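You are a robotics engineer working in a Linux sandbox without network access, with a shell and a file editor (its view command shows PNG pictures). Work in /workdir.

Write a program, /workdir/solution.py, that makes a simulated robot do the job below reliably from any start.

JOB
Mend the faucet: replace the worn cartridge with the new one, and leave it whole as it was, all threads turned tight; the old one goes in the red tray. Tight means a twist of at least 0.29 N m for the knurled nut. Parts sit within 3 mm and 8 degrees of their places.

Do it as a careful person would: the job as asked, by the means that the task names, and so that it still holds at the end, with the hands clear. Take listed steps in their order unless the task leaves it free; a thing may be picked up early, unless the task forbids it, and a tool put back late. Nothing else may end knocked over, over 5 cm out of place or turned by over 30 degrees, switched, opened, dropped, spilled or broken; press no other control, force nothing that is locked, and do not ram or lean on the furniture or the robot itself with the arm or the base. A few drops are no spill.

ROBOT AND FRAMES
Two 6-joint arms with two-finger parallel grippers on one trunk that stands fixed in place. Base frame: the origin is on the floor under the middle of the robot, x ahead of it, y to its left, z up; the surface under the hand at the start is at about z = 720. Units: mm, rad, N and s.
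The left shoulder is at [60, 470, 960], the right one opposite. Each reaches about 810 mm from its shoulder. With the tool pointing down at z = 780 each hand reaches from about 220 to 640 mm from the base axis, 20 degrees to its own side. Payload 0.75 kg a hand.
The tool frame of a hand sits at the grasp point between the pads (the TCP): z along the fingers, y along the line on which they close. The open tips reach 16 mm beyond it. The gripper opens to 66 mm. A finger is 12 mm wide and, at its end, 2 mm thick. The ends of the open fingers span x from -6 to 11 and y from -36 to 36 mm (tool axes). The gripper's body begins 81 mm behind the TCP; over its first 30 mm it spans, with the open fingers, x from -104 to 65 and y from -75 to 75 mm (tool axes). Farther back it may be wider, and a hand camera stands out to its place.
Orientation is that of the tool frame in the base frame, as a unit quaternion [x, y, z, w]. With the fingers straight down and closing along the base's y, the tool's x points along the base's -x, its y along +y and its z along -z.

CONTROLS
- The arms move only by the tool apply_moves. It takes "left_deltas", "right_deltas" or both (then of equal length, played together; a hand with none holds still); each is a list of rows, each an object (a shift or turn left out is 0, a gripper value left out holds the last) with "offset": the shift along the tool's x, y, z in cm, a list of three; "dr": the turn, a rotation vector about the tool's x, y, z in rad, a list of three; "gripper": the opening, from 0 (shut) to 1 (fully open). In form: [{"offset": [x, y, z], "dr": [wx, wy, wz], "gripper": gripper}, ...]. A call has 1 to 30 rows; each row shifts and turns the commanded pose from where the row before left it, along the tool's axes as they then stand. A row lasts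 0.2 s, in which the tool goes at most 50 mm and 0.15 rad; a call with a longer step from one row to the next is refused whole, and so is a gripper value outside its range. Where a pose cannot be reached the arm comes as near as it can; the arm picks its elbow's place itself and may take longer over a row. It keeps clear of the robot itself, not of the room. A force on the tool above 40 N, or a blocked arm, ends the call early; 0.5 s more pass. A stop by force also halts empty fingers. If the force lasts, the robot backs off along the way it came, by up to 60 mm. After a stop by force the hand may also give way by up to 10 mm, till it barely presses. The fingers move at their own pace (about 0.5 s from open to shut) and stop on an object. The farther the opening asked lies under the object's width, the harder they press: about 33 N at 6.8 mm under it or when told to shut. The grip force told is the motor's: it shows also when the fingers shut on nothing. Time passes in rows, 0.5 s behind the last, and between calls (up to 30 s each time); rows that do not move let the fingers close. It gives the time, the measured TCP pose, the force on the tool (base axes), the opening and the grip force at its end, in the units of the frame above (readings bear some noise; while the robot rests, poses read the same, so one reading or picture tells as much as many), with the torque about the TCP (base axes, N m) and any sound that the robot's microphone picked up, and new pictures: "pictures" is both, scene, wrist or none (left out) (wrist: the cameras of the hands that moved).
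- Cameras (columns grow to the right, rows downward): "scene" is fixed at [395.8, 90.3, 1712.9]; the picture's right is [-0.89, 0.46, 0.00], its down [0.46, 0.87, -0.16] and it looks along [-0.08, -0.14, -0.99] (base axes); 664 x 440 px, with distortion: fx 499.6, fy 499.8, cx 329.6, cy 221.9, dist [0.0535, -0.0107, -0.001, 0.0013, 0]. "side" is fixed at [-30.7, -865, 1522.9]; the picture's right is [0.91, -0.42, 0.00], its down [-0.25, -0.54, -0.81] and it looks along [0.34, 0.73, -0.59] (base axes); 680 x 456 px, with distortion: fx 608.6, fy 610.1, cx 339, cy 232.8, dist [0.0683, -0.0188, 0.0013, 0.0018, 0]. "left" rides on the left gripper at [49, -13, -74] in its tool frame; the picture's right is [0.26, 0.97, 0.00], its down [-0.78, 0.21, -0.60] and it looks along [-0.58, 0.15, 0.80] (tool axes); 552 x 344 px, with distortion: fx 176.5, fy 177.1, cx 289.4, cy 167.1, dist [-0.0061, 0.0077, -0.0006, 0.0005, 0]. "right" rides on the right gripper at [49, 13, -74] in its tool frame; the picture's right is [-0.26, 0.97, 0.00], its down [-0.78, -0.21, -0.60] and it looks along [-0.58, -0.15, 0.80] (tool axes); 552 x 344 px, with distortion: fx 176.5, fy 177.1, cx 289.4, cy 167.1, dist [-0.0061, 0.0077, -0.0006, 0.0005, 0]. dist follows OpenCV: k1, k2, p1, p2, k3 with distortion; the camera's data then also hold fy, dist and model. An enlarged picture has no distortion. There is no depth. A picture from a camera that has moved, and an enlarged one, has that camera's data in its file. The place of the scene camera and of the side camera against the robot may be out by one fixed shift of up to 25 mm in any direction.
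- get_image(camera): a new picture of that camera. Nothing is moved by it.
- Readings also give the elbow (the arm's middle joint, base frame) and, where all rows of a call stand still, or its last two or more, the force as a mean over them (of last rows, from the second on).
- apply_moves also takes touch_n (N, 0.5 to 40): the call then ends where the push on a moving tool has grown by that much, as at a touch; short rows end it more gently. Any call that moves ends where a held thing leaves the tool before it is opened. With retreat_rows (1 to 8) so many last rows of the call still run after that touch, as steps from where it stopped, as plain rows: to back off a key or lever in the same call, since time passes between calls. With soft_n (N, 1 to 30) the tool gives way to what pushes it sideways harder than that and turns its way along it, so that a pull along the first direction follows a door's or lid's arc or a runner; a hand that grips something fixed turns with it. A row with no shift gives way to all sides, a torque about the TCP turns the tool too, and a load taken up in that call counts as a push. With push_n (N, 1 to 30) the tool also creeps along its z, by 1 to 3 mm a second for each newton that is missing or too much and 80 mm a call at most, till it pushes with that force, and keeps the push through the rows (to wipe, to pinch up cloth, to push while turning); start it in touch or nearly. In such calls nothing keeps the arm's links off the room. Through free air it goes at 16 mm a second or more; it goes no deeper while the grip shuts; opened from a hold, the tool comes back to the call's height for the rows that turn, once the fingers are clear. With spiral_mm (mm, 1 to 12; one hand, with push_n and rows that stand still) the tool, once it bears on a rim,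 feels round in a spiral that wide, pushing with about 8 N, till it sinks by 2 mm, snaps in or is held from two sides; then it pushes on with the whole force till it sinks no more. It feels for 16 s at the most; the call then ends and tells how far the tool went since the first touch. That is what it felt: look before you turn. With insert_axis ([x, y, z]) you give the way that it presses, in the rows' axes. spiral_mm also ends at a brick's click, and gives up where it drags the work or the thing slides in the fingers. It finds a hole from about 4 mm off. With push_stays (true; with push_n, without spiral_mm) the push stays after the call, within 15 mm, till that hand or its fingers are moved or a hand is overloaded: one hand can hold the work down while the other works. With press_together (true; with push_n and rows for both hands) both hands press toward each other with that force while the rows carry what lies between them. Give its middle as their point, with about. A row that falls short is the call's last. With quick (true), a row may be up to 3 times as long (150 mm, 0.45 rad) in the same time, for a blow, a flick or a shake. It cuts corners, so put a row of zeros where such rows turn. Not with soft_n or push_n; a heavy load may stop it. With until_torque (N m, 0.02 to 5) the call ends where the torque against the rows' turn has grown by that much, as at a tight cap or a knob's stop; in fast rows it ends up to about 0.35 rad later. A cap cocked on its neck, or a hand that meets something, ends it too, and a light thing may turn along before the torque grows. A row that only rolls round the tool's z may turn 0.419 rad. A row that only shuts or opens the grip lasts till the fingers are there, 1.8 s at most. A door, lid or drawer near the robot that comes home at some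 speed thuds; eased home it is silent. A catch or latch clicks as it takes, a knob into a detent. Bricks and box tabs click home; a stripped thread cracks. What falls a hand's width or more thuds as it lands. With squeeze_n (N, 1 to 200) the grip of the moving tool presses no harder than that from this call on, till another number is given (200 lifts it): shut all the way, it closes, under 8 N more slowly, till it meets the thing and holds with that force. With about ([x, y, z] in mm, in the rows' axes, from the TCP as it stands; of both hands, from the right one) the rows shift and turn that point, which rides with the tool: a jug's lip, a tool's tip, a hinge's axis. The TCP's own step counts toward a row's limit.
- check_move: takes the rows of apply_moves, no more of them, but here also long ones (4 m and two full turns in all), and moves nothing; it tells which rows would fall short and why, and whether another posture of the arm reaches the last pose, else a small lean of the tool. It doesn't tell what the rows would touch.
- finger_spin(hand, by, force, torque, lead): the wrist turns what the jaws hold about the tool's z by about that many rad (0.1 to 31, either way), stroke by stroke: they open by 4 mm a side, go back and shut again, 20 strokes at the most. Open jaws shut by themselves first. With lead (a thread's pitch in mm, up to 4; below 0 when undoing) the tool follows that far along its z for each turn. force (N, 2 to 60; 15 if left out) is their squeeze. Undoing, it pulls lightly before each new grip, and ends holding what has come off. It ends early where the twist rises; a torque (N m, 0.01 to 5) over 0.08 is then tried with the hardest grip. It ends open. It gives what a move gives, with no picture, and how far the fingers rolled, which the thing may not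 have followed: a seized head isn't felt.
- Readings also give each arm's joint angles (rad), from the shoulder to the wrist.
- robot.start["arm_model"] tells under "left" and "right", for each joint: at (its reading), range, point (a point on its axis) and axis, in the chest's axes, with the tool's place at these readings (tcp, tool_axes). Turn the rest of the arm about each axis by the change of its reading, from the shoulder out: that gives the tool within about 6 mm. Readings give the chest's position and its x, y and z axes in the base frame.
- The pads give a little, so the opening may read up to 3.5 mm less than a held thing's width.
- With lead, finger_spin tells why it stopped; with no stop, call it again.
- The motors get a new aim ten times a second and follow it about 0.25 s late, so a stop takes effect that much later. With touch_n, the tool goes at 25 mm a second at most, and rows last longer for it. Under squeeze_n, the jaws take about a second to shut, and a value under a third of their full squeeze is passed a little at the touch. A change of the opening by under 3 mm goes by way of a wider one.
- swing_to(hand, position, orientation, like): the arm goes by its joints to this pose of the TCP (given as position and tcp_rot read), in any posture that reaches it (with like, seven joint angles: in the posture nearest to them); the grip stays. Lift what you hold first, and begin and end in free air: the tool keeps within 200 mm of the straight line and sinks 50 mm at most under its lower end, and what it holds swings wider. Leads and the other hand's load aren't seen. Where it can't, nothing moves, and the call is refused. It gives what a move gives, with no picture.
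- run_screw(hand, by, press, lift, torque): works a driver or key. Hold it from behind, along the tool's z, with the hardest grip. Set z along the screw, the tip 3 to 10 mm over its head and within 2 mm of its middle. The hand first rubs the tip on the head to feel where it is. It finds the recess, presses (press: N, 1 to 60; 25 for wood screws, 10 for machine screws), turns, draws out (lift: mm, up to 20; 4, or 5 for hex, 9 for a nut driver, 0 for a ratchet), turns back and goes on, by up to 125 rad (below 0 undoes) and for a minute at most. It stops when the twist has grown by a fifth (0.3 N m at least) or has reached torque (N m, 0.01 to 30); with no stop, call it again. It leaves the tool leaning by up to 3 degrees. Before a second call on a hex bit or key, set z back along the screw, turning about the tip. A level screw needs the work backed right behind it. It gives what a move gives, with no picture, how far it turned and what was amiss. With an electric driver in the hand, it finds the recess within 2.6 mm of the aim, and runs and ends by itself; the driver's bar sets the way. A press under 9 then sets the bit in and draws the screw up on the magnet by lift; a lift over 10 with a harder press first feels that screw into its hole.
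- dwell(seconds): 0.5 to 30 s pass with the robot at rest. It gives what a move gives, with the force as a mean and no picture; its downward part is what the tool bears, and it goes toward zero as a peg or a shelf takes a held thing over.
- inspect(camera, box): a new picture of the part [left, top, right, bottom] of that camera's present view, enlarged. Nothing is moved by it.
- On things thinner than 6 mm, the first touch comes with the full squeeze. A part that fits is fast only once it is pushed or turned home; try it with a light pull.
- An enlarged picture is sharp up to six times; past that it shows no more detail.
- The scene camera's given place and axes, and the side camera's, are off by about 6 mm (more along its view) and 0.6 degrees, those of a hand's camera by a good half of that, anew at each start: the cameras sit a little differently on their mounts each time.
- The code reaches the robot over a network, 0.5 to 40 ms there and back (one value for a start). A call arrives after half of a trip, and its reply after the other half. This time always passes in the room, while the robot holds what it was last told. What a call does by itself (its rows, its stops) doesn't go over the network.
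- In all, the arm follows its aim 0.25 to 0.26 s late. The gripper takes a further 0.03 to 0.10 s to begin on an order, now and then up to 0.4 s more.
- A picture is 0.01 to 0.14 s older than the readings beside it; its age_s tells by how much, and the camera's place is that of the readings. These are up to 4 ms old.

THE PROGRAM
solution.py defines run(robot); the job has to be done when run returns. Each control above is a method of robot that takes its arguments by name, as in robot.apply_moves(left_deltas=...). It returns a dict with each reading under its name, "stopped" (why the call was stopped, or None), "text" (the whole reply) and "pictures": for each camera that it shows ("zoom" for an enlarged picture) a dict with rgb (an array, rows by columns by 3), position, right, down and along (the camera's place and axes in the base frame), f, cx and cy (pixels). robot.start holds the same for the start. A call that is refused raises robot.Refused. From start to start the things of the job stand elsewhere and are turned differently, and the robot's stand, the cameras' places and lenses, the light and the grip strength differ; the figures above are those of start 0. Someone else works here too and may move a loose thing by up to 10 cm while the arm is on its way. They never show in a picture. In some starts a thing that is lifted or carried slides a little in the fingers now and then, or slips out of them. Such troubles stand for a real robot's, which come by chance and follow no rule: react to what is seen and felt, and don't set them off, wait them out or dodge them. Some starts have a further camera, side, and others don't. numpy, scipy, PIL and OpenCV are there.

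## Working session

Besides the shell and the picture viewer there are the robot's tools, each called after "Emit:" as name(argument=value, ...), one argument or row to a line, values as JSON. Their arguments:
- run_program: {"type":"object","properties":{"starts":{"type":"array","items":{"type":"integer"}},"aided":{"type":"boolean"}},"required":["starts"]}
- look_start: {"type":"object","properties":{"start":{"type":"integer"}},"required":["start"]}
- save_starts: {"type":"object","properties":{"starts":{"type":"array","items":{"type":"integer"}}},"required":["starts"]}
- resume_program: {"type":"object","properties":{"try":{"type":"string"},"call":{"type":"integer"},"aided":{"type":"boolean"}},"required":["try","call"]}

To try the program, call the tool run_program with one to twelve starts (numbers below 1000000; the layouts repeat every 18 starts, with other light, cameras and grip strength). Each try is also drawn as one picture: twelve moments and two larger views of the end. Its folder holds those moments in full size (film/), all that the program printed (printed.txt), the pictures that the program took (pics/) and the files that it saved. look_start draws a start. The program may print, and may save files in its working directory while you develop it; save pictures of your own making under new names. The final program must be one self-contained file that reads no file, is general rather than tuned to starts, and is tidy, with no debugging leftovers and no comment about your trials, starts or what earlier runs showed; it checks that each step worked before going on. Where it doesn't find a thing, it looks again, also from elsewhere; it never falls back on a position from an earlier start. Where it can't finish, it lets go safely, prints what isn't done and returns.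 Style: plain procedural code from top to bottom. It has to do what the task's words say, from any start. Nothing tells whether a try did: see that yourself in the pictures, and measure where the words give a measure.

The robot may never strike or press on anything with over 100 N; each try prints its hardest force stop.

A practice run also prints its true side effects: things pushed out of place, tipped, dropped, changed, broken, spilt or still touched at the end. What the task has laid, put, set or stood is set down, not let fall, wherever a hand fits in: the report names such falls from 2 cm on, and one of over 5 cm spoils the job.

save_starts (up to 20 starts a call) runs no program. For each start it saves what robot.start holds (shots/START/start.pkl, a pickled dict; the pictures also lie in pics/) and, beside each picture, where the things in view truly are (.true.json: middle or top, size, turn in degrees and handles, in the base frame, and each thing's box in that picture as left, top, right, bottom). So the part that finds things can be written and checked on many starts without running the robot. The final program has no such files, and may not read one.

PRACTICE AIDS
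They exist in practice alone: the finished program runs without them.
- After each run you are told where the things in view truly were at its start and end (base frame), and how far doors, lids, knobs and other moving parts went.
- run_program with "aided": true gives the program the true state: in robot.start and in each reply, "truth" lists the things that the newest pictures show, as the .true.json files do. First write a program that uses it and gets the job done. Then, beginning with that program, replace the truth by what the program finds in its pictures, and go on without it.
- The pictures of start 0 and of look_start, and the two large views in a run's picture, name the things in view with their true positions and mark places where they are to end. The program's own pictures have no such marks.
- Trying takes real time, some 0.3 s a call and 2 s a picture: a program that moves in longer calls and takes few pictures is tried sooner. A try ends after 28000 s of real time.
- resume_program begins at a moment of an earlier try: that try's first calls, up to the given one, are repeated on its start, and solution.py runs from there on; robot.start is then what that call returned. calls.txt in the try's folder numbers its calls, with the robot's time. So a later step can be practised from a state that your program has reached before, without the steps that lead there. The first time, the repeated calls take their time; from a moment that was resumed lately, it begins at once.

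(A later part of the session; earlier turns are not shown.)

```bash
cd /workdir && ls && wc -l src/* && cat src/00_head.py src/10_arm.py src/15_moves.py
```

```text
build.py
c1.py
c2.py
c3.py
c4.py
c5.py
c6.py
c7.py
c8.py
d1.py
d2.py
d3.py
d4.py
d5.py
d6.py
d7.py
d8.py
d9.py
dev.py
e1.py
e2.py
e3.py
e4.py
ed.py
exp1.py
exp2.py
exp3.py
exp4.py
exp5.py
exp_base.py
f1.py
f2.py
f3.py
kin.py
lab.py
lagplot.py
layouts.py
lg.sh
m1.py
m2.py
m3.py
mont.py
old
ov.py
pics
plot.py
runs
s1.py
s2.py
s3.py
shapes.py
shots
solution.py
src
start0
t1.py
t2.py
tl.sh
v
x_drop.py
zs.py
   92 src/00_head.py
  270 src/10_arm.py
   38 src/15_moves.py
   97 src/20_shapes.py
  208 src/30_vision.py
   57 src/40_survey.py
  104 src/45_calibrate.py
  214 src/50_seeing.py
  266 src/55_handling.py
  240 src/60_job.py
   24 src/dbg.py
 1610 total
"""Replace the cartridge of a faucet, guided by the hand cameras.

Lengths are in mm and angles in rad. A pose is a 4 x 4 matrix.
"""
from types import SimpleNamespace

import cv2
import numpy as np
from scipy import ndimage
from scipy.optimize import least_squares
from scipy.spatial import ConvexHull
from scipy.spatial.transform import Rotation

TABLE = 720.0
PLATFORM_EDGE = np.array([190.0, 0.0, 833.0])
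UP = np.array([0.0, 0.0, 1.0])
DEG = np.pi / 180

bot = SimpleNamespace()


class Mishap(Exception):
    """A step did not work."""


class Lost(Mishap):
    """A thing was not found anywhere."""


# ---------------------------------------------------------------- geometry

def turn(vector):
    return Rotation.from_rotvec(vector).as_matrix()


def turn_vector(matrix):
    return Rotation.from_matrix(matrix).as_rotvec()


def frame(place=(0, 0, 0), axes=np.eye(3)):
    pose = np.eye(4)
    pose[:3, :3] = axes
    pose[:3, 3] = place
    return pose


def upright(place, yaw=0.0):
    return frame(place, turn(UP * yaw))


def downward(place, yaw=0.0):
    """A tool pose with the fingers down and the camera facing along yaw."""
    return frame(place, turn(UP * yaw) @ np.diag([-1.0, 1.0, -1.0]))


def raised(pose, height):
    return frame(UP * height) @ pose


def inverse(pose):
    return frame(-pose[:3, :3].T @ pose[:3, 3], pose[:3, :3].T)


def carry(pose, points):
    return np.asarray(points, float) @ pose[:3, :3].T + pose[:3, 3]


def difference(pose, other):
    """The shift and the turn, in base axes, that lead from other to pose."""
    return np.r_[pose[:3, 3] - other[:3, 3], turn_vector(pose[:3, :3] @ other[:3, :3].T)]


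def yaw_of(pose):
    return np.arctan2(-pose[0, 1], pose[1, 1])


def tilt_of(pose):
    return np.arccos(np.clip(pose[2, 2], -1, 1))


def wrap(angle):
    return (angle + np.pi) % (2 * np.pi) - np.pi


def length(vectors):
    return np.linalg.norm(vectors, axis=-1)


def unit(vectors):
    return vectors / (length(vectors)[..., None] + 1e-12)


# -------------------------------------------------------------------- arms
# The joints are soft and have friction. A joint's lag is its reading minus its aim; it
# only follows the aim once the lag has reached one end of its play.

JOINTS = [0, 1, 3, 4, 5, 6]
SHOULDER_STIFFNESS = 110e3
LEAST_ELBOW = 0.37
CRUISE = TABLE + 202
MEETING = np.array([370.0, 0.0, 1040.0])
LOOKOUTS = [(350, 320, 1070), (520, 300, 1060), (440, 120, 1060), (270, 110, 1060)]


def make_arm(name):
    model = bot.reply['arm_model'][name]
    chest = np.array(bot.reply['chest position'], float)
    tool = frame(chest + model['tcp'], Rotation.from_matrix(np.array(model['tool_axes']).T).as_matrix())
    points = np.array(model['point'], float)[JOINTS] + chest
    axes = unit(np.array(model['axis'], float)[JOINTS])
    points[5], axes[5] = tool[:3, 3], tool[:3, 2] * np.sign(axes[5] @ tool[:3, 2])
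    return SimpleNamespace(
        name=name, side=1 if name == 'left' else -1, points=points, axes=axes, tool=tool,
        zero=np.array(model['at'])[JOINTS], roll_limit=model['range'][6][1], shoulder=points[1],
        span=length(points[2] - points[1]) + length(points[4] - points[2]),
        wrist=carry(inverse(tool), points[4]), offsets=np.zeros(6), fix=np.eye(4), part=None)


def chain(arm, joints, tip=np.eye(4)):
    """The pose of a frame on the tool at these joint angles by the maker's model, and its Jacobian."""
    pose, axes, points = np.eye(4), [], []
    for axis, point, step in zip(arm.axes, arm.points, turn(arm.axes * (joints - arm.zero)[:, None])):
        axes.append(pose[:3, :3] @ axis)
        points.append(carry(pose, point))
        pose = pose @ frame(point - step @ point, step)
    pose = pose @ arm.tool @ tip
    return pose, np.c_[np.cross(axes, pose[:3, 3] - np.array(points)), axes].T


def heading(arm, place):
    return np.arctan2(place[1] - arm.shoulder[1], place[0] - arm.shoulder[0])


def solve(arm, pose, joints=None):
    """The model's joint angles for a tool pose, with the elbow up."""
    if joints is None:
        out = heading(arm, carry(pose, arm.wrist))
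        joints = np.array([-arm.side * out, 0.6, 1.3, 0.0, 1.2, -arm.side * wrap(out - yaw_of(pose))])
    for _ in range(60):
        now, jacobian = chain(arm, joints)
        step = np.linalg.lstsq(jacobian, difference(pose, now), rcond=None)[0]
        joints = joints + step / max(1.0, np.abs(step).max() / 0.25)
        if np.abs(step).max() < 1e-5:
            break
    return joints


def tool_pose(arm, joints=None):
    """Where the fingers truly are at these joint readings."""
    return chain(arm, (arm.joints if joints is None else joints) + arm.offsets)[0] @ arm.fix


def joints_for(arm, pose, near=None):
    return solve(arm, pose @ inverse(arm.fix), None if near is None else near + arm.offsets) - arm.offsets


def slack(arm, pose):
    """How far the arm is from being stretched at this pose."""
    return arm.span - length(carry(pose @ inverse(arm.fix), arm.wrist) - arm.shoulder)


def eased(arm, pose, least=28.0):
    """The pose, leant outward about the point to steer by as far as it takes to leave the arm some slack."""
    pivot = (pose @ foot(arm))[:3, 3]
    lean = frame(pivot, turn(unit(np.cross(pivot - arm.shoulder, UP)) * 0.25 * DEG)) @ frame(-pivot)
    for _ in range(200):
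        if slack(arm, pose) >= least:
            return pose
        pose = lean @ pose
    raise Mishap(f'the {arm.name} arm does not reach that far')


def play(arm):
    """The lags at which the joints follow their aims forward and back."""
    return np.array([-2, 1, -2, -3, -4, -3]) / 1000, np.array([2, 7 + 0.07 * arm.out, 16, 3, 4, 3]) / 1000


def lag_for(arm, lag, step, least):
    """The lag at which the joints that are to make this step have overcome their friction."""
    forward, back = play(arm)
    return np.where(step > least, np.minimum(lag, forward), np.where(step < -least, np.maximum(lag, back), lag))


def sag(arm):
    """How far the tool hangs below its aim, as an angle at the shoulder: now, on a free way down and on one up."""
    lag = arm.joints - arm.aim
    return lag[1] + lag[2] / 2, 0.002 + 4.5e-5 * max(0.0, arm.out - 400), 0.012 + 8e-5 * arm.out


def strain(arm):
    """How hard the tool pulls upward at the least; below zero, how hard it presses down."""
    now, down, up = sag(arm)
    return (now - np.clip(now, down - 0.009, up + 0.008)) * SHOULDER_STIFFNESS / arm.out


def take_readings(reply):
    """Note the joint angles, made finer by the tool's position."""
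    bot.reply = reply
    for arm in bot.arms:
        joints, place = np.array(reply[arm.name + '_joint angles'])[JOINTS], np.array(reply[arm.name + '_position'])
        pose, jacobian = chain(arm, joints)
        rates = jacobian[:3]
        arm.joints = joints + rates.T @ np.linalg.solve(rates @ rates.T + 150 ** 2 * np.eye(3), place - pose[:3, 3])
        arm.out = length((place - arm.shoulder)[:2])
        arm.width = reply[arm.name + '_width']


def send(arm, aims, opening=None, **options):
    """Lead the arm's aim through a list of joint angles; tell why it stopped, if it did."""
    path = [arm.aim]
    for aim in aims:
        aim = aim + max(0.0, LEAST_ELBOW - aim[2]) * np.array([0, -0.5, 1, 0, -0.5, 0])
        rolling = np.abs(aim - path[-1])[:5].max() < 1e-3
        step = difference(chain(arm, aim)[0], chain(arm, path[-1])[0])
        count = int(max(length(step[:3]) / 45, length(step[3:]) / (0.3 if rolling else 0.135))) + 1
        path += list(np.linspace(path[-1], aim, count + 1)[1:])
    for first in range(0, len(path) - 1, 30):
        poses = [chain(arm, aim)[0] for aim in path[first:first + 31]]
        steps = [inverse(before) @ after for before, after in zip(poses, poses[1:])]
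        rows = [{'offset': (step[:3, 3] / 10).round(6).tolist(), 'dr': turn_vector(step[:3, :3]).round(7).tolist()}
                for step in steps]
        if opening is not None:
            rows[0]['gripper'] = float(np.clip(opening / 66, 0, 1))
        before = (arm.joints, arm.aim)  #DBG
        take_readings(bot.robot.apply_moves(**{arm.name + '_deltas': rows}, **options))
        arm.aim, stopped = path[first + len(rows)], bot.reply['stopped']
        trace(arm, rows, opening, options, before)  #DBG
        if stopped:
            set_aim(arm, arm.joints - np.mean(play(arm), axis=0))
        if arm.part and (arm.width < arm.part.width / 2 or 'left the tool' in (stopped or '')):
            part, arm.part = arm.part, None
            part.pose = tool_pose(arm) @ arm.held
            raise Mishap(f'the {part.name} slipped out of the fingers')
        if stopped:
            return stopped
    return None


def set_aim(arm, aim):
    """The aim cannot be read, and rows only change it; this sets it outright."""
    pose, arm.aim = chain(arm, aim)[0], aim
    try:
        take_readings(bot.robot.swing_to(
            hand=arm.name, position=pose[:3, 3].tolist(), like=np.insert(aim, 2, 0.0).tolist(),
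            orientation=Rotation.from_matrix(pose[:3, :3]).as_quat().tolist()))
        note('      set_aim', bot.reply['t'], ((arm.joints - arm.aim) * 1e3).round().astype(int), bot.reply['stopped'] or '', bot.reply.get('heard') or '')  #DBG
    except bot.robot.Refused as refusal:
        print(f'The {arm.name} arm keeps its aim: {refusal}')


def set_fingers(arm, opening):
    send(arm, [arm.aim], opening)


def relax(arm):
    """Stop pressing and pulling."""
    send(arm, [arm.joints - np.mean(play(arm), axis=0)])


def roll(arm, angle, step=0.25, **options):
    """Turn the last joint, clockwise as seen from above."""
    end = arm.aim - np.eye(6)[5] * arm.side * angle
    return send(arm, np.linspace(arm.aim, end, int(abs(angle) / step) + 2)[1:], **options)


def travel(arm, pose, pace=32.0, opening=None):
    """Move the tool along a straight line through free air."""
    pose = eased(arm, pose, 10)
    for pace in (pace, pace / 2, pace / 4):
        start, origin = arm.joints, tool_pose(arm)
        change = joints_for(arm, pose) - start
        way = pose[:3, 3] - origin[:3, 3]
        angle = abs(change[0] - change[5]) + abs(change[3]) + abs(change[[1, 2, 4]].sum())
        count = int(max(length(way) / pace, angle / 0.11, abs(change[2]) / 0.1)) + 3
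        least = min(slack(arm, origin), slack(arm, pose)) - 0.5
        shares = np.cumsum(np.r_[0.5, np.ones(count - 3), 0.6, 0.3, 0.1])
        joints, lag, aims = start, arm.joints - arm.aim, []
        for share in shares / shares[-1]:
            guess = start + share * change
            between = frame(origin[:3, 3] + share * way, tool_pose(arm, guess)[:3, :3])
            step = joints_for(arm, eased(arm, between, least), guess) - joints
            joints, lag = joints + step, lag_for(arm, lag, step, 0.0005)
            aims += [joints - lag] if aims else [start - lag, joints - lag]
        if not send(arm, aims, opening):
            note('      travel', difference(pose, tool_pose(arm)) * [1, 1, 1, 57, 57, 57])  #DBG
            return
    raise Mishap(f'the {arm.name} arm is blocked')


def foot(arm):
    """The point to steer by, in the tool frame: the foot of the held part, or else the grasp point."""
    return frame(arm.held[:3, 3]) if arm.part else np.eye(4)


def error_to(arm, pose):
    """The shift and turn to a pose, which leans as far as the reach asks for it at the present height."""
    now = tool_pose(arm) @ foot(arm)
    rise = (pose @ foot(arm) - now)[2, 3]
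    return difference(raised(eased(arm, raised(pose, -rise), 4), rise) @ foot(arm), now)


def nudge(arm, pose, rise):
    """One small step that changes the height by rise and steers the rest toward the pose."""
    error = error_to(arm, pose)
    jacobian = chain(arm, arm.joints + arm.offsets, arm.fix @ foot(arm))[1]
    ways = np.eye(6)[:, [0, 1, 4, 5]]
    ways[2, 1] = 0.5
    step = ways @ np.linalg.solve(jacobian[[0, 1, 2, 5]] @ ways, [0.7 * error[0], 0.7 * error[1], rise, 0.7 * error[5]])
    tilt = (error - jacobian @ step)[3:5]
    righting = np.linalg.solve(jacobian, np.r_[0, 0, 0, 0.5 * unit(tilt) * max(0, length(tilt) - 0.008), 0])
    step += righting / max(1.0, np.abs(righting).max() / 0.02)
    step /= max(1.0, np.abs(step).max() / 0.04)
    forward, back = play(arm)
    spare = np.array([0.008, 1.0, 0.2, 0.012, 0.02, 0.03])
    start = arm.joints - np.clip(arm.joints - arm.aim, forward - spare, back + spare)
    now, down, up = sag(arm)
    idle = up - now if rise > 0 else now - down
    if idle > 0.013:
        start[1] -= np.sign(rise) * (idle - 0.003)
    note('      nudge', error * [1, 1, 1, 57, 57, 57], 'rise', rise, 'step', (step * 1e3).round(1), 'strain', strain(arm))  #DBG
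    bot.step = step  #DBG
    aims = np.linspace(start, start + step, int(abs(rise) / 2) + 2)
    send(arm, aims if np.abs(start - arm.aim).max() > 0.01 else aims[1:])


def settle(arm, pose, across=1.0, height=50.0, tries=6):
    """Nudge the tool to the pose in free air."""
    for _ in range(tries):
        error = error_to(arm, pose)
        if length(error[:2]) < across and abs(error[2]) < height and length(error[3:]) < 0.018 + across / 150:
            break
        nudge(arm, pose, np.clip(0.5 * error[2], -2.5, 2.5) * (abs(error[2]) > height))
    note('      settled', error_to(arm, pose) * [1, 1, 1, 57, 57, 57], _)  #DBG


def creep(arm, pose, force, pace=3.0):
    """Go up or down to the pose in short steps; return what is left of the way when this force resists.

    A force above zero is a pull, on a way up; one below zero is a push, on a way down."""
    way, left = np.sign(force), np.inf
    for _ in range(70):
        before, left = left, way * error_to(arm, pose)[2]
        if left < 1.0 or strain(arm) / force > 1:
            break
        now, down, up = sag(arm)
        if before - left < 0.2 * pace and not down - 0.004 < now < up + 0.004:
            send(arm, [arm.aim - np.eye(6)[1] * way * pace / arm.out])
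        else:
            nudge(arm, pose, way * min(pace, 0.7 * left + 0.7))
    note('      crept', error_to(arm, pose) * [1, 1, 1, 57, 57, 57], 'strain', strain(arm))  #DBG
    return left


def wiggle(arm, radius, twist):
    """Circle and twist the wrist's aim, so that a lightly pressed part finds its way."""
    rates = chain(arm, arm.joints + arm.offsets)[1][[0, 1, 5], 3:]
    rows = np.arange(1, 31)
    swell = np.interp(rows, [0, 3, 25, 30], [0, 0.6, 1, 0])
    shifts = swell * np.array([radius * np.cos(0.65 * rows), radius * np.sin(0.65 * rows), twist * np.sin(0.4 * rows)])
    send(arm, arm.aim + np.c_[np.zeros((30, 3)), np.linalg.solve(rates, shifts).T])


def rise(arm):
    pose = tool_pose(arm)
    if pose[2, 3] < CRUISE - 8:
        travel(arm, eased(arm, raised(pose, CRUISE - pose[2, 3])), 20)


def lookout(arm, index):
    x, y, z = LOOKOUTS[index]
    return downward((x, y * arm.side, z))


def rest(arm):
    """Take an arm up and out of the other one's way."""
    if length(difference(lookout(arm, 0), tool_pose(arm))[:3]) > 70:
        rise(arm)
        travel(arm, lookout(arm, 0))


def go(arm, pose, opening=None):
    """Go to a pose, or to the place above it at cruising height, clear of the faucet and the other arm."""
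    rest(other_arm(arm))
    rise(arm)
    travel(arm, eased(arm, raised(pose, max(0.0, CRUISE - pose[2, 3]))), opening=opening)
    set_aim(arm, arm.aim)


def nearest_arm(place):
    return min(bot.arms, key=lambda arm: length(arm.shoulder - place))


def other_arm(arm):
    return bot.arms[arm is bot.arms[0]]


def worker():
    return nearest_arm(bot.faucet.pose[:3, 3])
```

```bash
cd /workdir && cat src/20_shapes.py src/30_vision.py
```

```text
# ------------------------------------------------------------------- shapes
# A shape is a list of convex pieces. A piece's look tells how its colour differs
# from what lies outside its outline; a piece with no look only hides things.

ANY, DARK, BLUE, RED = range(4)
CONTRASTS = np.array([[0, 0, 0], [-1, -1, -1], [-1, 0, 1], [1, -1, 0]], np.float32)
ROUND = range(0, 360, 15)
SQUARE = range(0, 360, 90)


def piece(corners, look=ANY):
    corners = np.array(corners, float)
    faces = None
    if np.linalg.matrix_rank(corners - corners[0], 1e-3) == 3:
        faces = np.unique(ConvexHull(corners).equations.round(4), axis=0)
    return SimpleNamespace(corners=corners, faces=faces, look=look)


def round_piece(profile, look=ANY, middle=(0, 0)):
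    """A body of revolution from (radius, height) pairs; one pair makes a disc."""
    angles = np.arange(48) * np.pi / 24
    return piece([(middle[0] + radius * np.cos(angle), middle[1] + radius * np.sin(angle), height)
                  for radius, height in profile for angle in angles], look)


def block(xs, ys, zs, look=ANY):
    return piece([(x, y, z) for x in xs for y in ys for z in zs], look)


def fingers(width, margin=0.0, reach=62.0):
    """Both fingers in the tool frame, from their tips back as far as reach."""
    shape = [piece([(3.0 + sign * (4.9 + margin + 0.195 * back), side * (width / 2 + out), 16.7 - back)
                    for back in (-margin, reach) for sign in (-1, 1)
                    for out in (-margin / 2, 1.7 + margin + 0.436 * back)], DARK) for side in (-1, 1)]
    return shape + [block((-20, 9 + margin + 0.2 * reach), (-90, 90), (15.7 - reach, 17.7 - reach), None)]


def placed(shape, pose):
    return [piece(carry(pose, part.corners), part.look) for part in shape]


def tube(radius, bottom, top, bore, mouth):
    return [round_piece([(radius, bottom), (radius, top)]), round_piece([(radius, top)]), round_piece([(bore, top)]),
            round_piece([(mouth, bottom)])]


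def faucet_shape():
    """Plate, flange, body, washer, spout and collar. The spout points along y, the notch against x."""
    return [block((-65, 65), (-75, 75), (4.4, 12.4), DARK), round_piece([(28, 17.1)]),
            round_piece([(24, 13), (24, 85)], None), round_piece([(24.85, 85.2), (24.85, 86)], DARK),
            piece([(x, y, z + rise) for x in (-14, 14) for y, z in ((20, 55), (190, 85)) for rise in (-16, 16)], None),
            round_piece([(20, 86), (20, 100.4)], None), round_piece([(20, 100.4)]), round_piece([(18.35, 100.4)])]


def cartridge_shape():
    return [round_piece([(17.5, 0), (17.5, 35.2)]), round_piece([(17.5, 23.7)]), round_piece([(17.5, 35.2)]),
            round_piece([(12, 35.2), (12, 50.9)], None), round_piece([(12, 50.9)]),
            block((-4.3, 4.3), (-4.3, 4.3), (50, 76)), block((-20, -16), (-2.6, 2.6), (25.7, 35.2))]


def dome_shape():
    return [round_piece([(24.5, 0), (24.5, 34.6), (23.8, 36), (20, 38), (12.1, 39.7)]), round_piece([(12.1, 39.7)]),
            round_piece([(23, 0)])]


def handle_shape():
    """Hub, lever, the two coloured dots, and the hub's underside with its socket."""
    dot = round_piece([(1, 28.8)]).corners * [3.77, 6.13, 1]
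    return [round_piece([(21.3, 0), (21.3, 21.9), (20.25, 24.9), (19.3, 26.4)]),
            piece([(side * half, y, z + rise) for side in (-1, 1) for rise in (-0.8, 0.8)
                   for half, y, z in ((8.5, 17, 22.3), (8.05, 83.4, 34.7))]),
            piece(dot + [3.86, -3.5, 0], RED), piece(dot + [-3.86, -3.5, 0], BLUE),
            round_piece([(20.6, 0)]), block((-4.7, 4.7), (-4.7, 4.7), [0])]


def make_part(name, shape, width, grip, top, seat, rim, clarity, facings=ROUND, droop=0.0):
    """grip, top: heights of the grasp point and of the gripped face's end above the part's foot.
    seat, rim: heights of its foot on the faucet when home and when it first meets its counterpart.
    clarity: the quality of a fit that tells it from the parts beneath it.
    facings: the yaws, in degrees, at which the fingers can hold it, the best first."""
    return SimpleNamespace(name=name, shape=shape, width=width, grip=grip, top=top, rim=rim, clarity=clarity,
                           facings=facings, seat=frame(UP * seat, turn([-droop, 0, 0])), pose=None,
                           middle=UP * shape[0].corners[:, 2].max() / 2)


def make_things():
    bot.faucet = SimpleNamespace(name='faucet', shape=faucet_shape(), pose=None)
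    bot.handle = make_part('handle', handle_shape(), 42.5, 22, 22, 126, 142, 0.53, (90, -90), 3 * DEG)
    bot.dome = make_part('dome', dome_shape(), 48.5, 29, 35, 86, 118, 0.7)
    bot.nut = make_part('nut', tube(22.5, 0.5, 27.8, 13.45, 20.3), 44.5, 23, 28, 89.8, 100.4, 0.66)
    bot.ring = make_part('ring', tube(17.43, 0, 12.07, 12.94, 12.94), 34, 19, 12, 102, 117, 0.77)
    bot.worn = make_part('worn cartridge', cartridge_shape(), 8.3, 73, 76, 66, 100.4, 0.53, SQUARE)
    bot.new = make_part('new cartridge', cartridge_shape(), 8.3, 73, 76, 66, 100.4, 0.53, SQUARE)
    bot.stack = [bot.worn, bot.ring, bot.nut, bot.dome, bot.handle]
    bot.parts = bot.stack + [bot.new]


# ------------------------------------------------ fitting shapes to pictures

WIDE_BOX = (6, 0, 546, 280)
WORK_BOX = (110, 0, 470, 224)
FINGER_BOX = (130, 40, 450, 240)


def look(arm, box=WORK_BOX):
    """A new picture with the best known poses of the camera and of the fingers that block its sight."""
    reply = bot.robot.inspect(camera=arm.name, box=[int(side) for side in box])
    picture = reply['pictures']['zoom']
    arm.joints = solve(arm, camera_pose(picture) @ inverse(arm.given_mount), arm.joints)
    tool = tool_pose(arm)
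    view = SimpleNamespace(
        image=np.asarray(picture['rgb'], np.float32), focal=picture['f'], arm=arm, joints=arm.joints,
        centre=np.array([picture['cx'], picture['cy']]), tool=tool, pose=tool @ arm.mount,
        screens=[(fingers(arm.width, 1.2), tool)], maps=None)
    trace_view(view, reply)  #DBG
    return view


def box_round(arm, place, radius):
    """The part of the hand camera's picture that holds a ball."""
    lens = bot.robot.start['pictures'][arm.name]
    size = np.array(lens['rgb'].shape[1::-1])
    seen = carry(inverse(tool_pose(arm) @ arm.mount), place)
    middle = np.array([lens['cx'], lens['cy']]) + lens['f'] * seen[:2] / seen[2]
    half = size / size[1] * np.clip(lens['f'] * radius * length(seen) / seen[2] ** 2, 35, 150)
    middle = np.clip(middle, half, size - half)
    return np.r_[middle - half, middle + half]


def camera_pose(picture):
    axes = np.array([picture['right'], picture['down'], picture['along']]).T
    return frame(picture['position'], Rotation.from_matrix(axes).as_matrix())


def project(view, points):
    seen = carry(inverse(view.pose), points)
    return view.centre + view.focal * seen[..., :2] / np.maximum(seen[..., 2:], 1.0)


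def within(view, pixels, border=3):
    size = np.array(view.image.shape[1::-1])
    return ((pixels >= border) & (pixels <= size - 1 - border)).all(-1)


def sample(image, pixels):
    pixels = pixels.astype(np.float32)
    return cv2.remap(image, pixels[..., 0], pixels[..., 1], cv2.INTER_LINEAR, borderMode=cv2.BORDER_REPLICATE)


def hidden(points, eye, screens):
    """Which points have a solid piece of these posed shapes between them and the eye."""
    result = np.zeros(len(points), bool)
    for shape, pose in screens:
        start = carry(inverse(pose), points)
        ray = carry(inverse(pose), eye) - start
        for faces in [part.faces for part in shape if part.faces is not None]:
            rate = ray @ faces[:, :3].T + 1e-9
            crossing = -(start @ faces[:, :3].T + faces[:, 3] + 0.25) / rate
            enters = np.where(rate < 0, crossing, 0).max(1)
            leaves = np.where(rate > 0, crossing, 1).min(1)
            result |= enters < leaves
    return result


def uncovered(view, screens):
    """A mask of the pixels that the fingers and these posed shapes leave free."""
    clear = np.ones(view.image.shape[:2], np.float32)
    for shape, pose in [(fingers(view.arm.width, 2.0, 78.0)[:2], view.tool)] + screens:
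        for part in shape:
            corners = project(view, carry(pose, part.corners)).clip(-2000, 2500).astype(np.int32)
            cv2.fillConvexPoly(clear, cv2.convexHull(corners), 0)
    return cv2.erode(clear, np.ones((13, 13)))


def outline(view, shape, pose, screens=(), spacing=4.0):
    """Visible points on the pieces' outlines, with their outward normals in the picture."""
    points, normals, owners = [np.zeros((0, 3))], [np.zeros((0, 2))], []
    for index, part in enumerate(shape):
        if part.look is None:
            continue
        pixels = project(view, carry(pose, part.corners)).clip(-2000, 2500)
        loop = cv2.convexHull(pixels.astype(np.float32), returnPoints=False)[:, 0]
        loop = np.r_[loop, loop[0]]
        sides = np.diff(pixels[loop], axis=0)
        run = np.r_[0, np.cumsum(length(sides))]
        marks = np.arange(spacing / 2, run[-1], spacing)
        side = np.searchsorted(run, marks) - 1
        share = ((marks - run[side]) / length(sides)[side])[:, None]
        points.append(part.corners[loop[side]] * (1 - share) + part.corners[loop[side + 1]] * share)
        normals.append(unit(sides[side])[:, ::-1] * [1, -1])
        owners += [index] * len(marks)
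    points, normals, owners = np.concatenate(points), np.concatenate(normals), np.array(owners, int)
    placed = carry(pose, points)
    seen = within(view, project(view, placed))
    seen[seen] = ~hidden(placed[seen], view.pose[:3, 3], [(shape, pose), *view.screens, *screens])
    looks = np.array([part.look or 0 for part in shape])[owners[seen]]
    return SimpleNamespace(points=points[seen], normals=normals[seen], looks=looks, owners=owners[seen])


def edge_strength(slope, brightness):
    """From 0 to 1: how clear an edge this change of colour per pixel is."""
    grey = slope.mean(-1)
    size = np.sqrt(grey ** 2 + 1.5 * ((slope - grey[..., None]) ** 2).sum(-1)) / np.sqrt(brightness + 25)
    return size ** 2 / (size ** 2 + 0.3 ** 2)


def edge_maps(view):
    """Blurred edge strength by look, direction, row and column, at half size."""
    if view.maps is None:
        small = cv2.pyrDown(view.image)
        brightness = cv2.blur(small.mean(-1), (5, 5))
        across, down = [cv2.Sobel(small, -1, *order, scale=0.1) for order in ((1, 0), (0, 1))]
        view.maps = np.zeros((len(CONTRASTS), 16) + brightness.shape, np.float32)
        for index in range(8):
            slope = across * np.float32(np.cos(index * np.pi / 8)) + down * np.float32(np.sin(index * np.pi / 8))
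            aligned = (slope ** 2).sum(-1) / ((across ** 2 + down ** 2).sum(-1) + 1e-3)
            strength = edge_strength(slope, brightness) * aligned ** 3
            for look, contrast in enumerate(CONTRASTS):
                for half, sign in enumerate((1, -1)):
                    fitting = strength * (sign * (slope @ contrast) <= 0)
                    view.maps[look, index + 8 * half] = cv2.GaussianBlur(fitting, (0, 0), 0.9)
    return view.maps


def scan(view, shape, pose, shifts, screens=()):
    """How well the shape's outline meets edges at each of these shifts from the pose."""
    edge = outline(view, shape, pose, screens, 5.0)
    pick = slice(None, None, len(edge.points) // 160 + 1)
    pixels = project(view, carry(pose, edge.points[pick]) + shifts[:, None])
    inside = within(view, pixels)
    cells = np.rint(pixels * inside[..., None] / 2).astype(int)
    directions = np.rint(np.arctan2(*edge.normals[pick].T[::-1]) * 8 / np.pi).astype(int) % 16
    found = edge_maps(view)[edge.looks[pick], directions, cells[..., 1], cells[..., 0]]
    return (found * inside).sum(1) / (inside.shape[1] + 10)


def find_edges(view, edge, pose, reach):
    """The edge pixels within reach of the outline, along its normals, and their strengths."""
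    pixels = project(view, carry(pose, edge.points))
    steps = np.arange(-reach - 3, reach + 3.1, 0.5)
    lines = pixels[:, None] + steps[:, None] * edge.normals[:, None]
    along = edge.normals[:, None, ::-1] * [1, -1]
    colours = sum(sample(view.image, lines + along * shift) for shift in (-1.3, 0, 1.3)) / 3
    slope = 2 * ndimage.gaussian_filter1d(colours, 1.6, axis=1, order=1)
    strength = edge_strength(slope, colours.mean((1, 2))[:, None])
    before, here, after = strength[:, :-2], strength[:, 1:-1], strength[:, 2:]
    fitting = (slope[:, 1:-1] * CONTRASTS[edge.looks][:, None]).sum(-1) <= 0
    peaks = here * ((here >= before) & (here > after) & fitting & (np.abs(steps[1:-1]) <= reach))
    best = np.arange(len(pixels)), (peaks * np.exp(-0.7 * (steps[1:-1] / reach) ** 2)).argmax(1)
    bend = np.minimum(before[best] - 2 * here[best] + after[best], -1e-9)
    offset = steps[1:-1][best[1]] + 0.25 * np.clip((before[best] - after[best]) / bend, -1, 1)
    return pixels + offset[:, None] * edge.normals, peaks[best]


def refine(view, shape, pose, prior, doubt, screens=(), reaches=(7, 5, 3, 2)):
    """Fit a pose to the edges. doubt: how far it may shift and turn from prior, in prior's axes."""
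    axes = np.kron(np.eye(2), prior[:3, :3].T) / np.asarray(doubt)[:, None]
    for reach in reaches:
        edge = outline(view, shape, pose, screens)
        if len(edge.points) < 12:
            return SimpleNamespace(pose=pose, quality=0.0)
        targets, strength = find_edges(view, edge, pose, reach)
        for _ in range(4):
            placed = carry(pose, edge.points)
            seen = carry(inverse(view.pose), placed)
            miss = ((targets - project(view, placed)) * edge.normals).sum(1)
            plane = np.c_[edge.normals, -(edge.normals * seen[:, :2]).sum(1) / seen[:, 2]]
            plane = view.focal / seen[:, 2:] * plane @ view.pose[:3, :3].T
            rates = np.c_[plane, np.cross(placed - pose[:3, 3], plane)]
            weight = strength / (1 + (miss / (0.25 * reach)) ** 2)
            certainty = rates.T * weight @ rates
            step = np.linalg.solve(certainty + axes.T @ axes,
                                   rates.T * weight @ miss + axes.T @ axes @ difference(prior, pose))
            pose = frame(pose[:3, 3] + step[:3], turn(step[3:]) @ pose[:3, :3])
    hits = np.minimum(1, 2 * strength) * np.exp(-0.5 * miss ** 2)
    return SimpleNamespace(pose=pose, quality=hits.sum() / (len(hits) + 5), certainty=certainty, edge=edge,
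                           targets=targets, strength=strength, miss=miss,  #DBG
                           hits=hits)


def grid(spans, step):
    """Shifts that fill a box of these half sizes."""
    lines = [np.arange(-(span // step), span // step + 1) * step for span in spans]
    return np.stack(np.meshgrid(*lines), -1).reshape(-1, len(spans))


def best(results):
    return max(results, key=lambda result: result.quality)


def fit(view, shape, guesses, spans, doubt, screens=(), tries=3):
    """Search around the guessed poses, refine the likeliest places and return the best fit."""
    step = max(0.8, 3.0 * length(guesses[0][:3, 3] - view.pose[:3, 3]) / view.focal)
    shifts = grid(spans, step)
    scores = np.array([scan(view, shape, guess, shifts, screens) for guess in guesses])
    results = []
    for _ in range(tries):
        index, cell = np.unravel_index(scores.argmax(), scores.shape)
        if scores[index, cell] < 0:
            break
        scores[index, length(shifts - shifts[cell]) < 3.1 * step] = -1
        results.append(refine(view, shape, frame(shifts[cell]) @ guesses[index], guesses[index], doubt, screens))
    return best(results)
```

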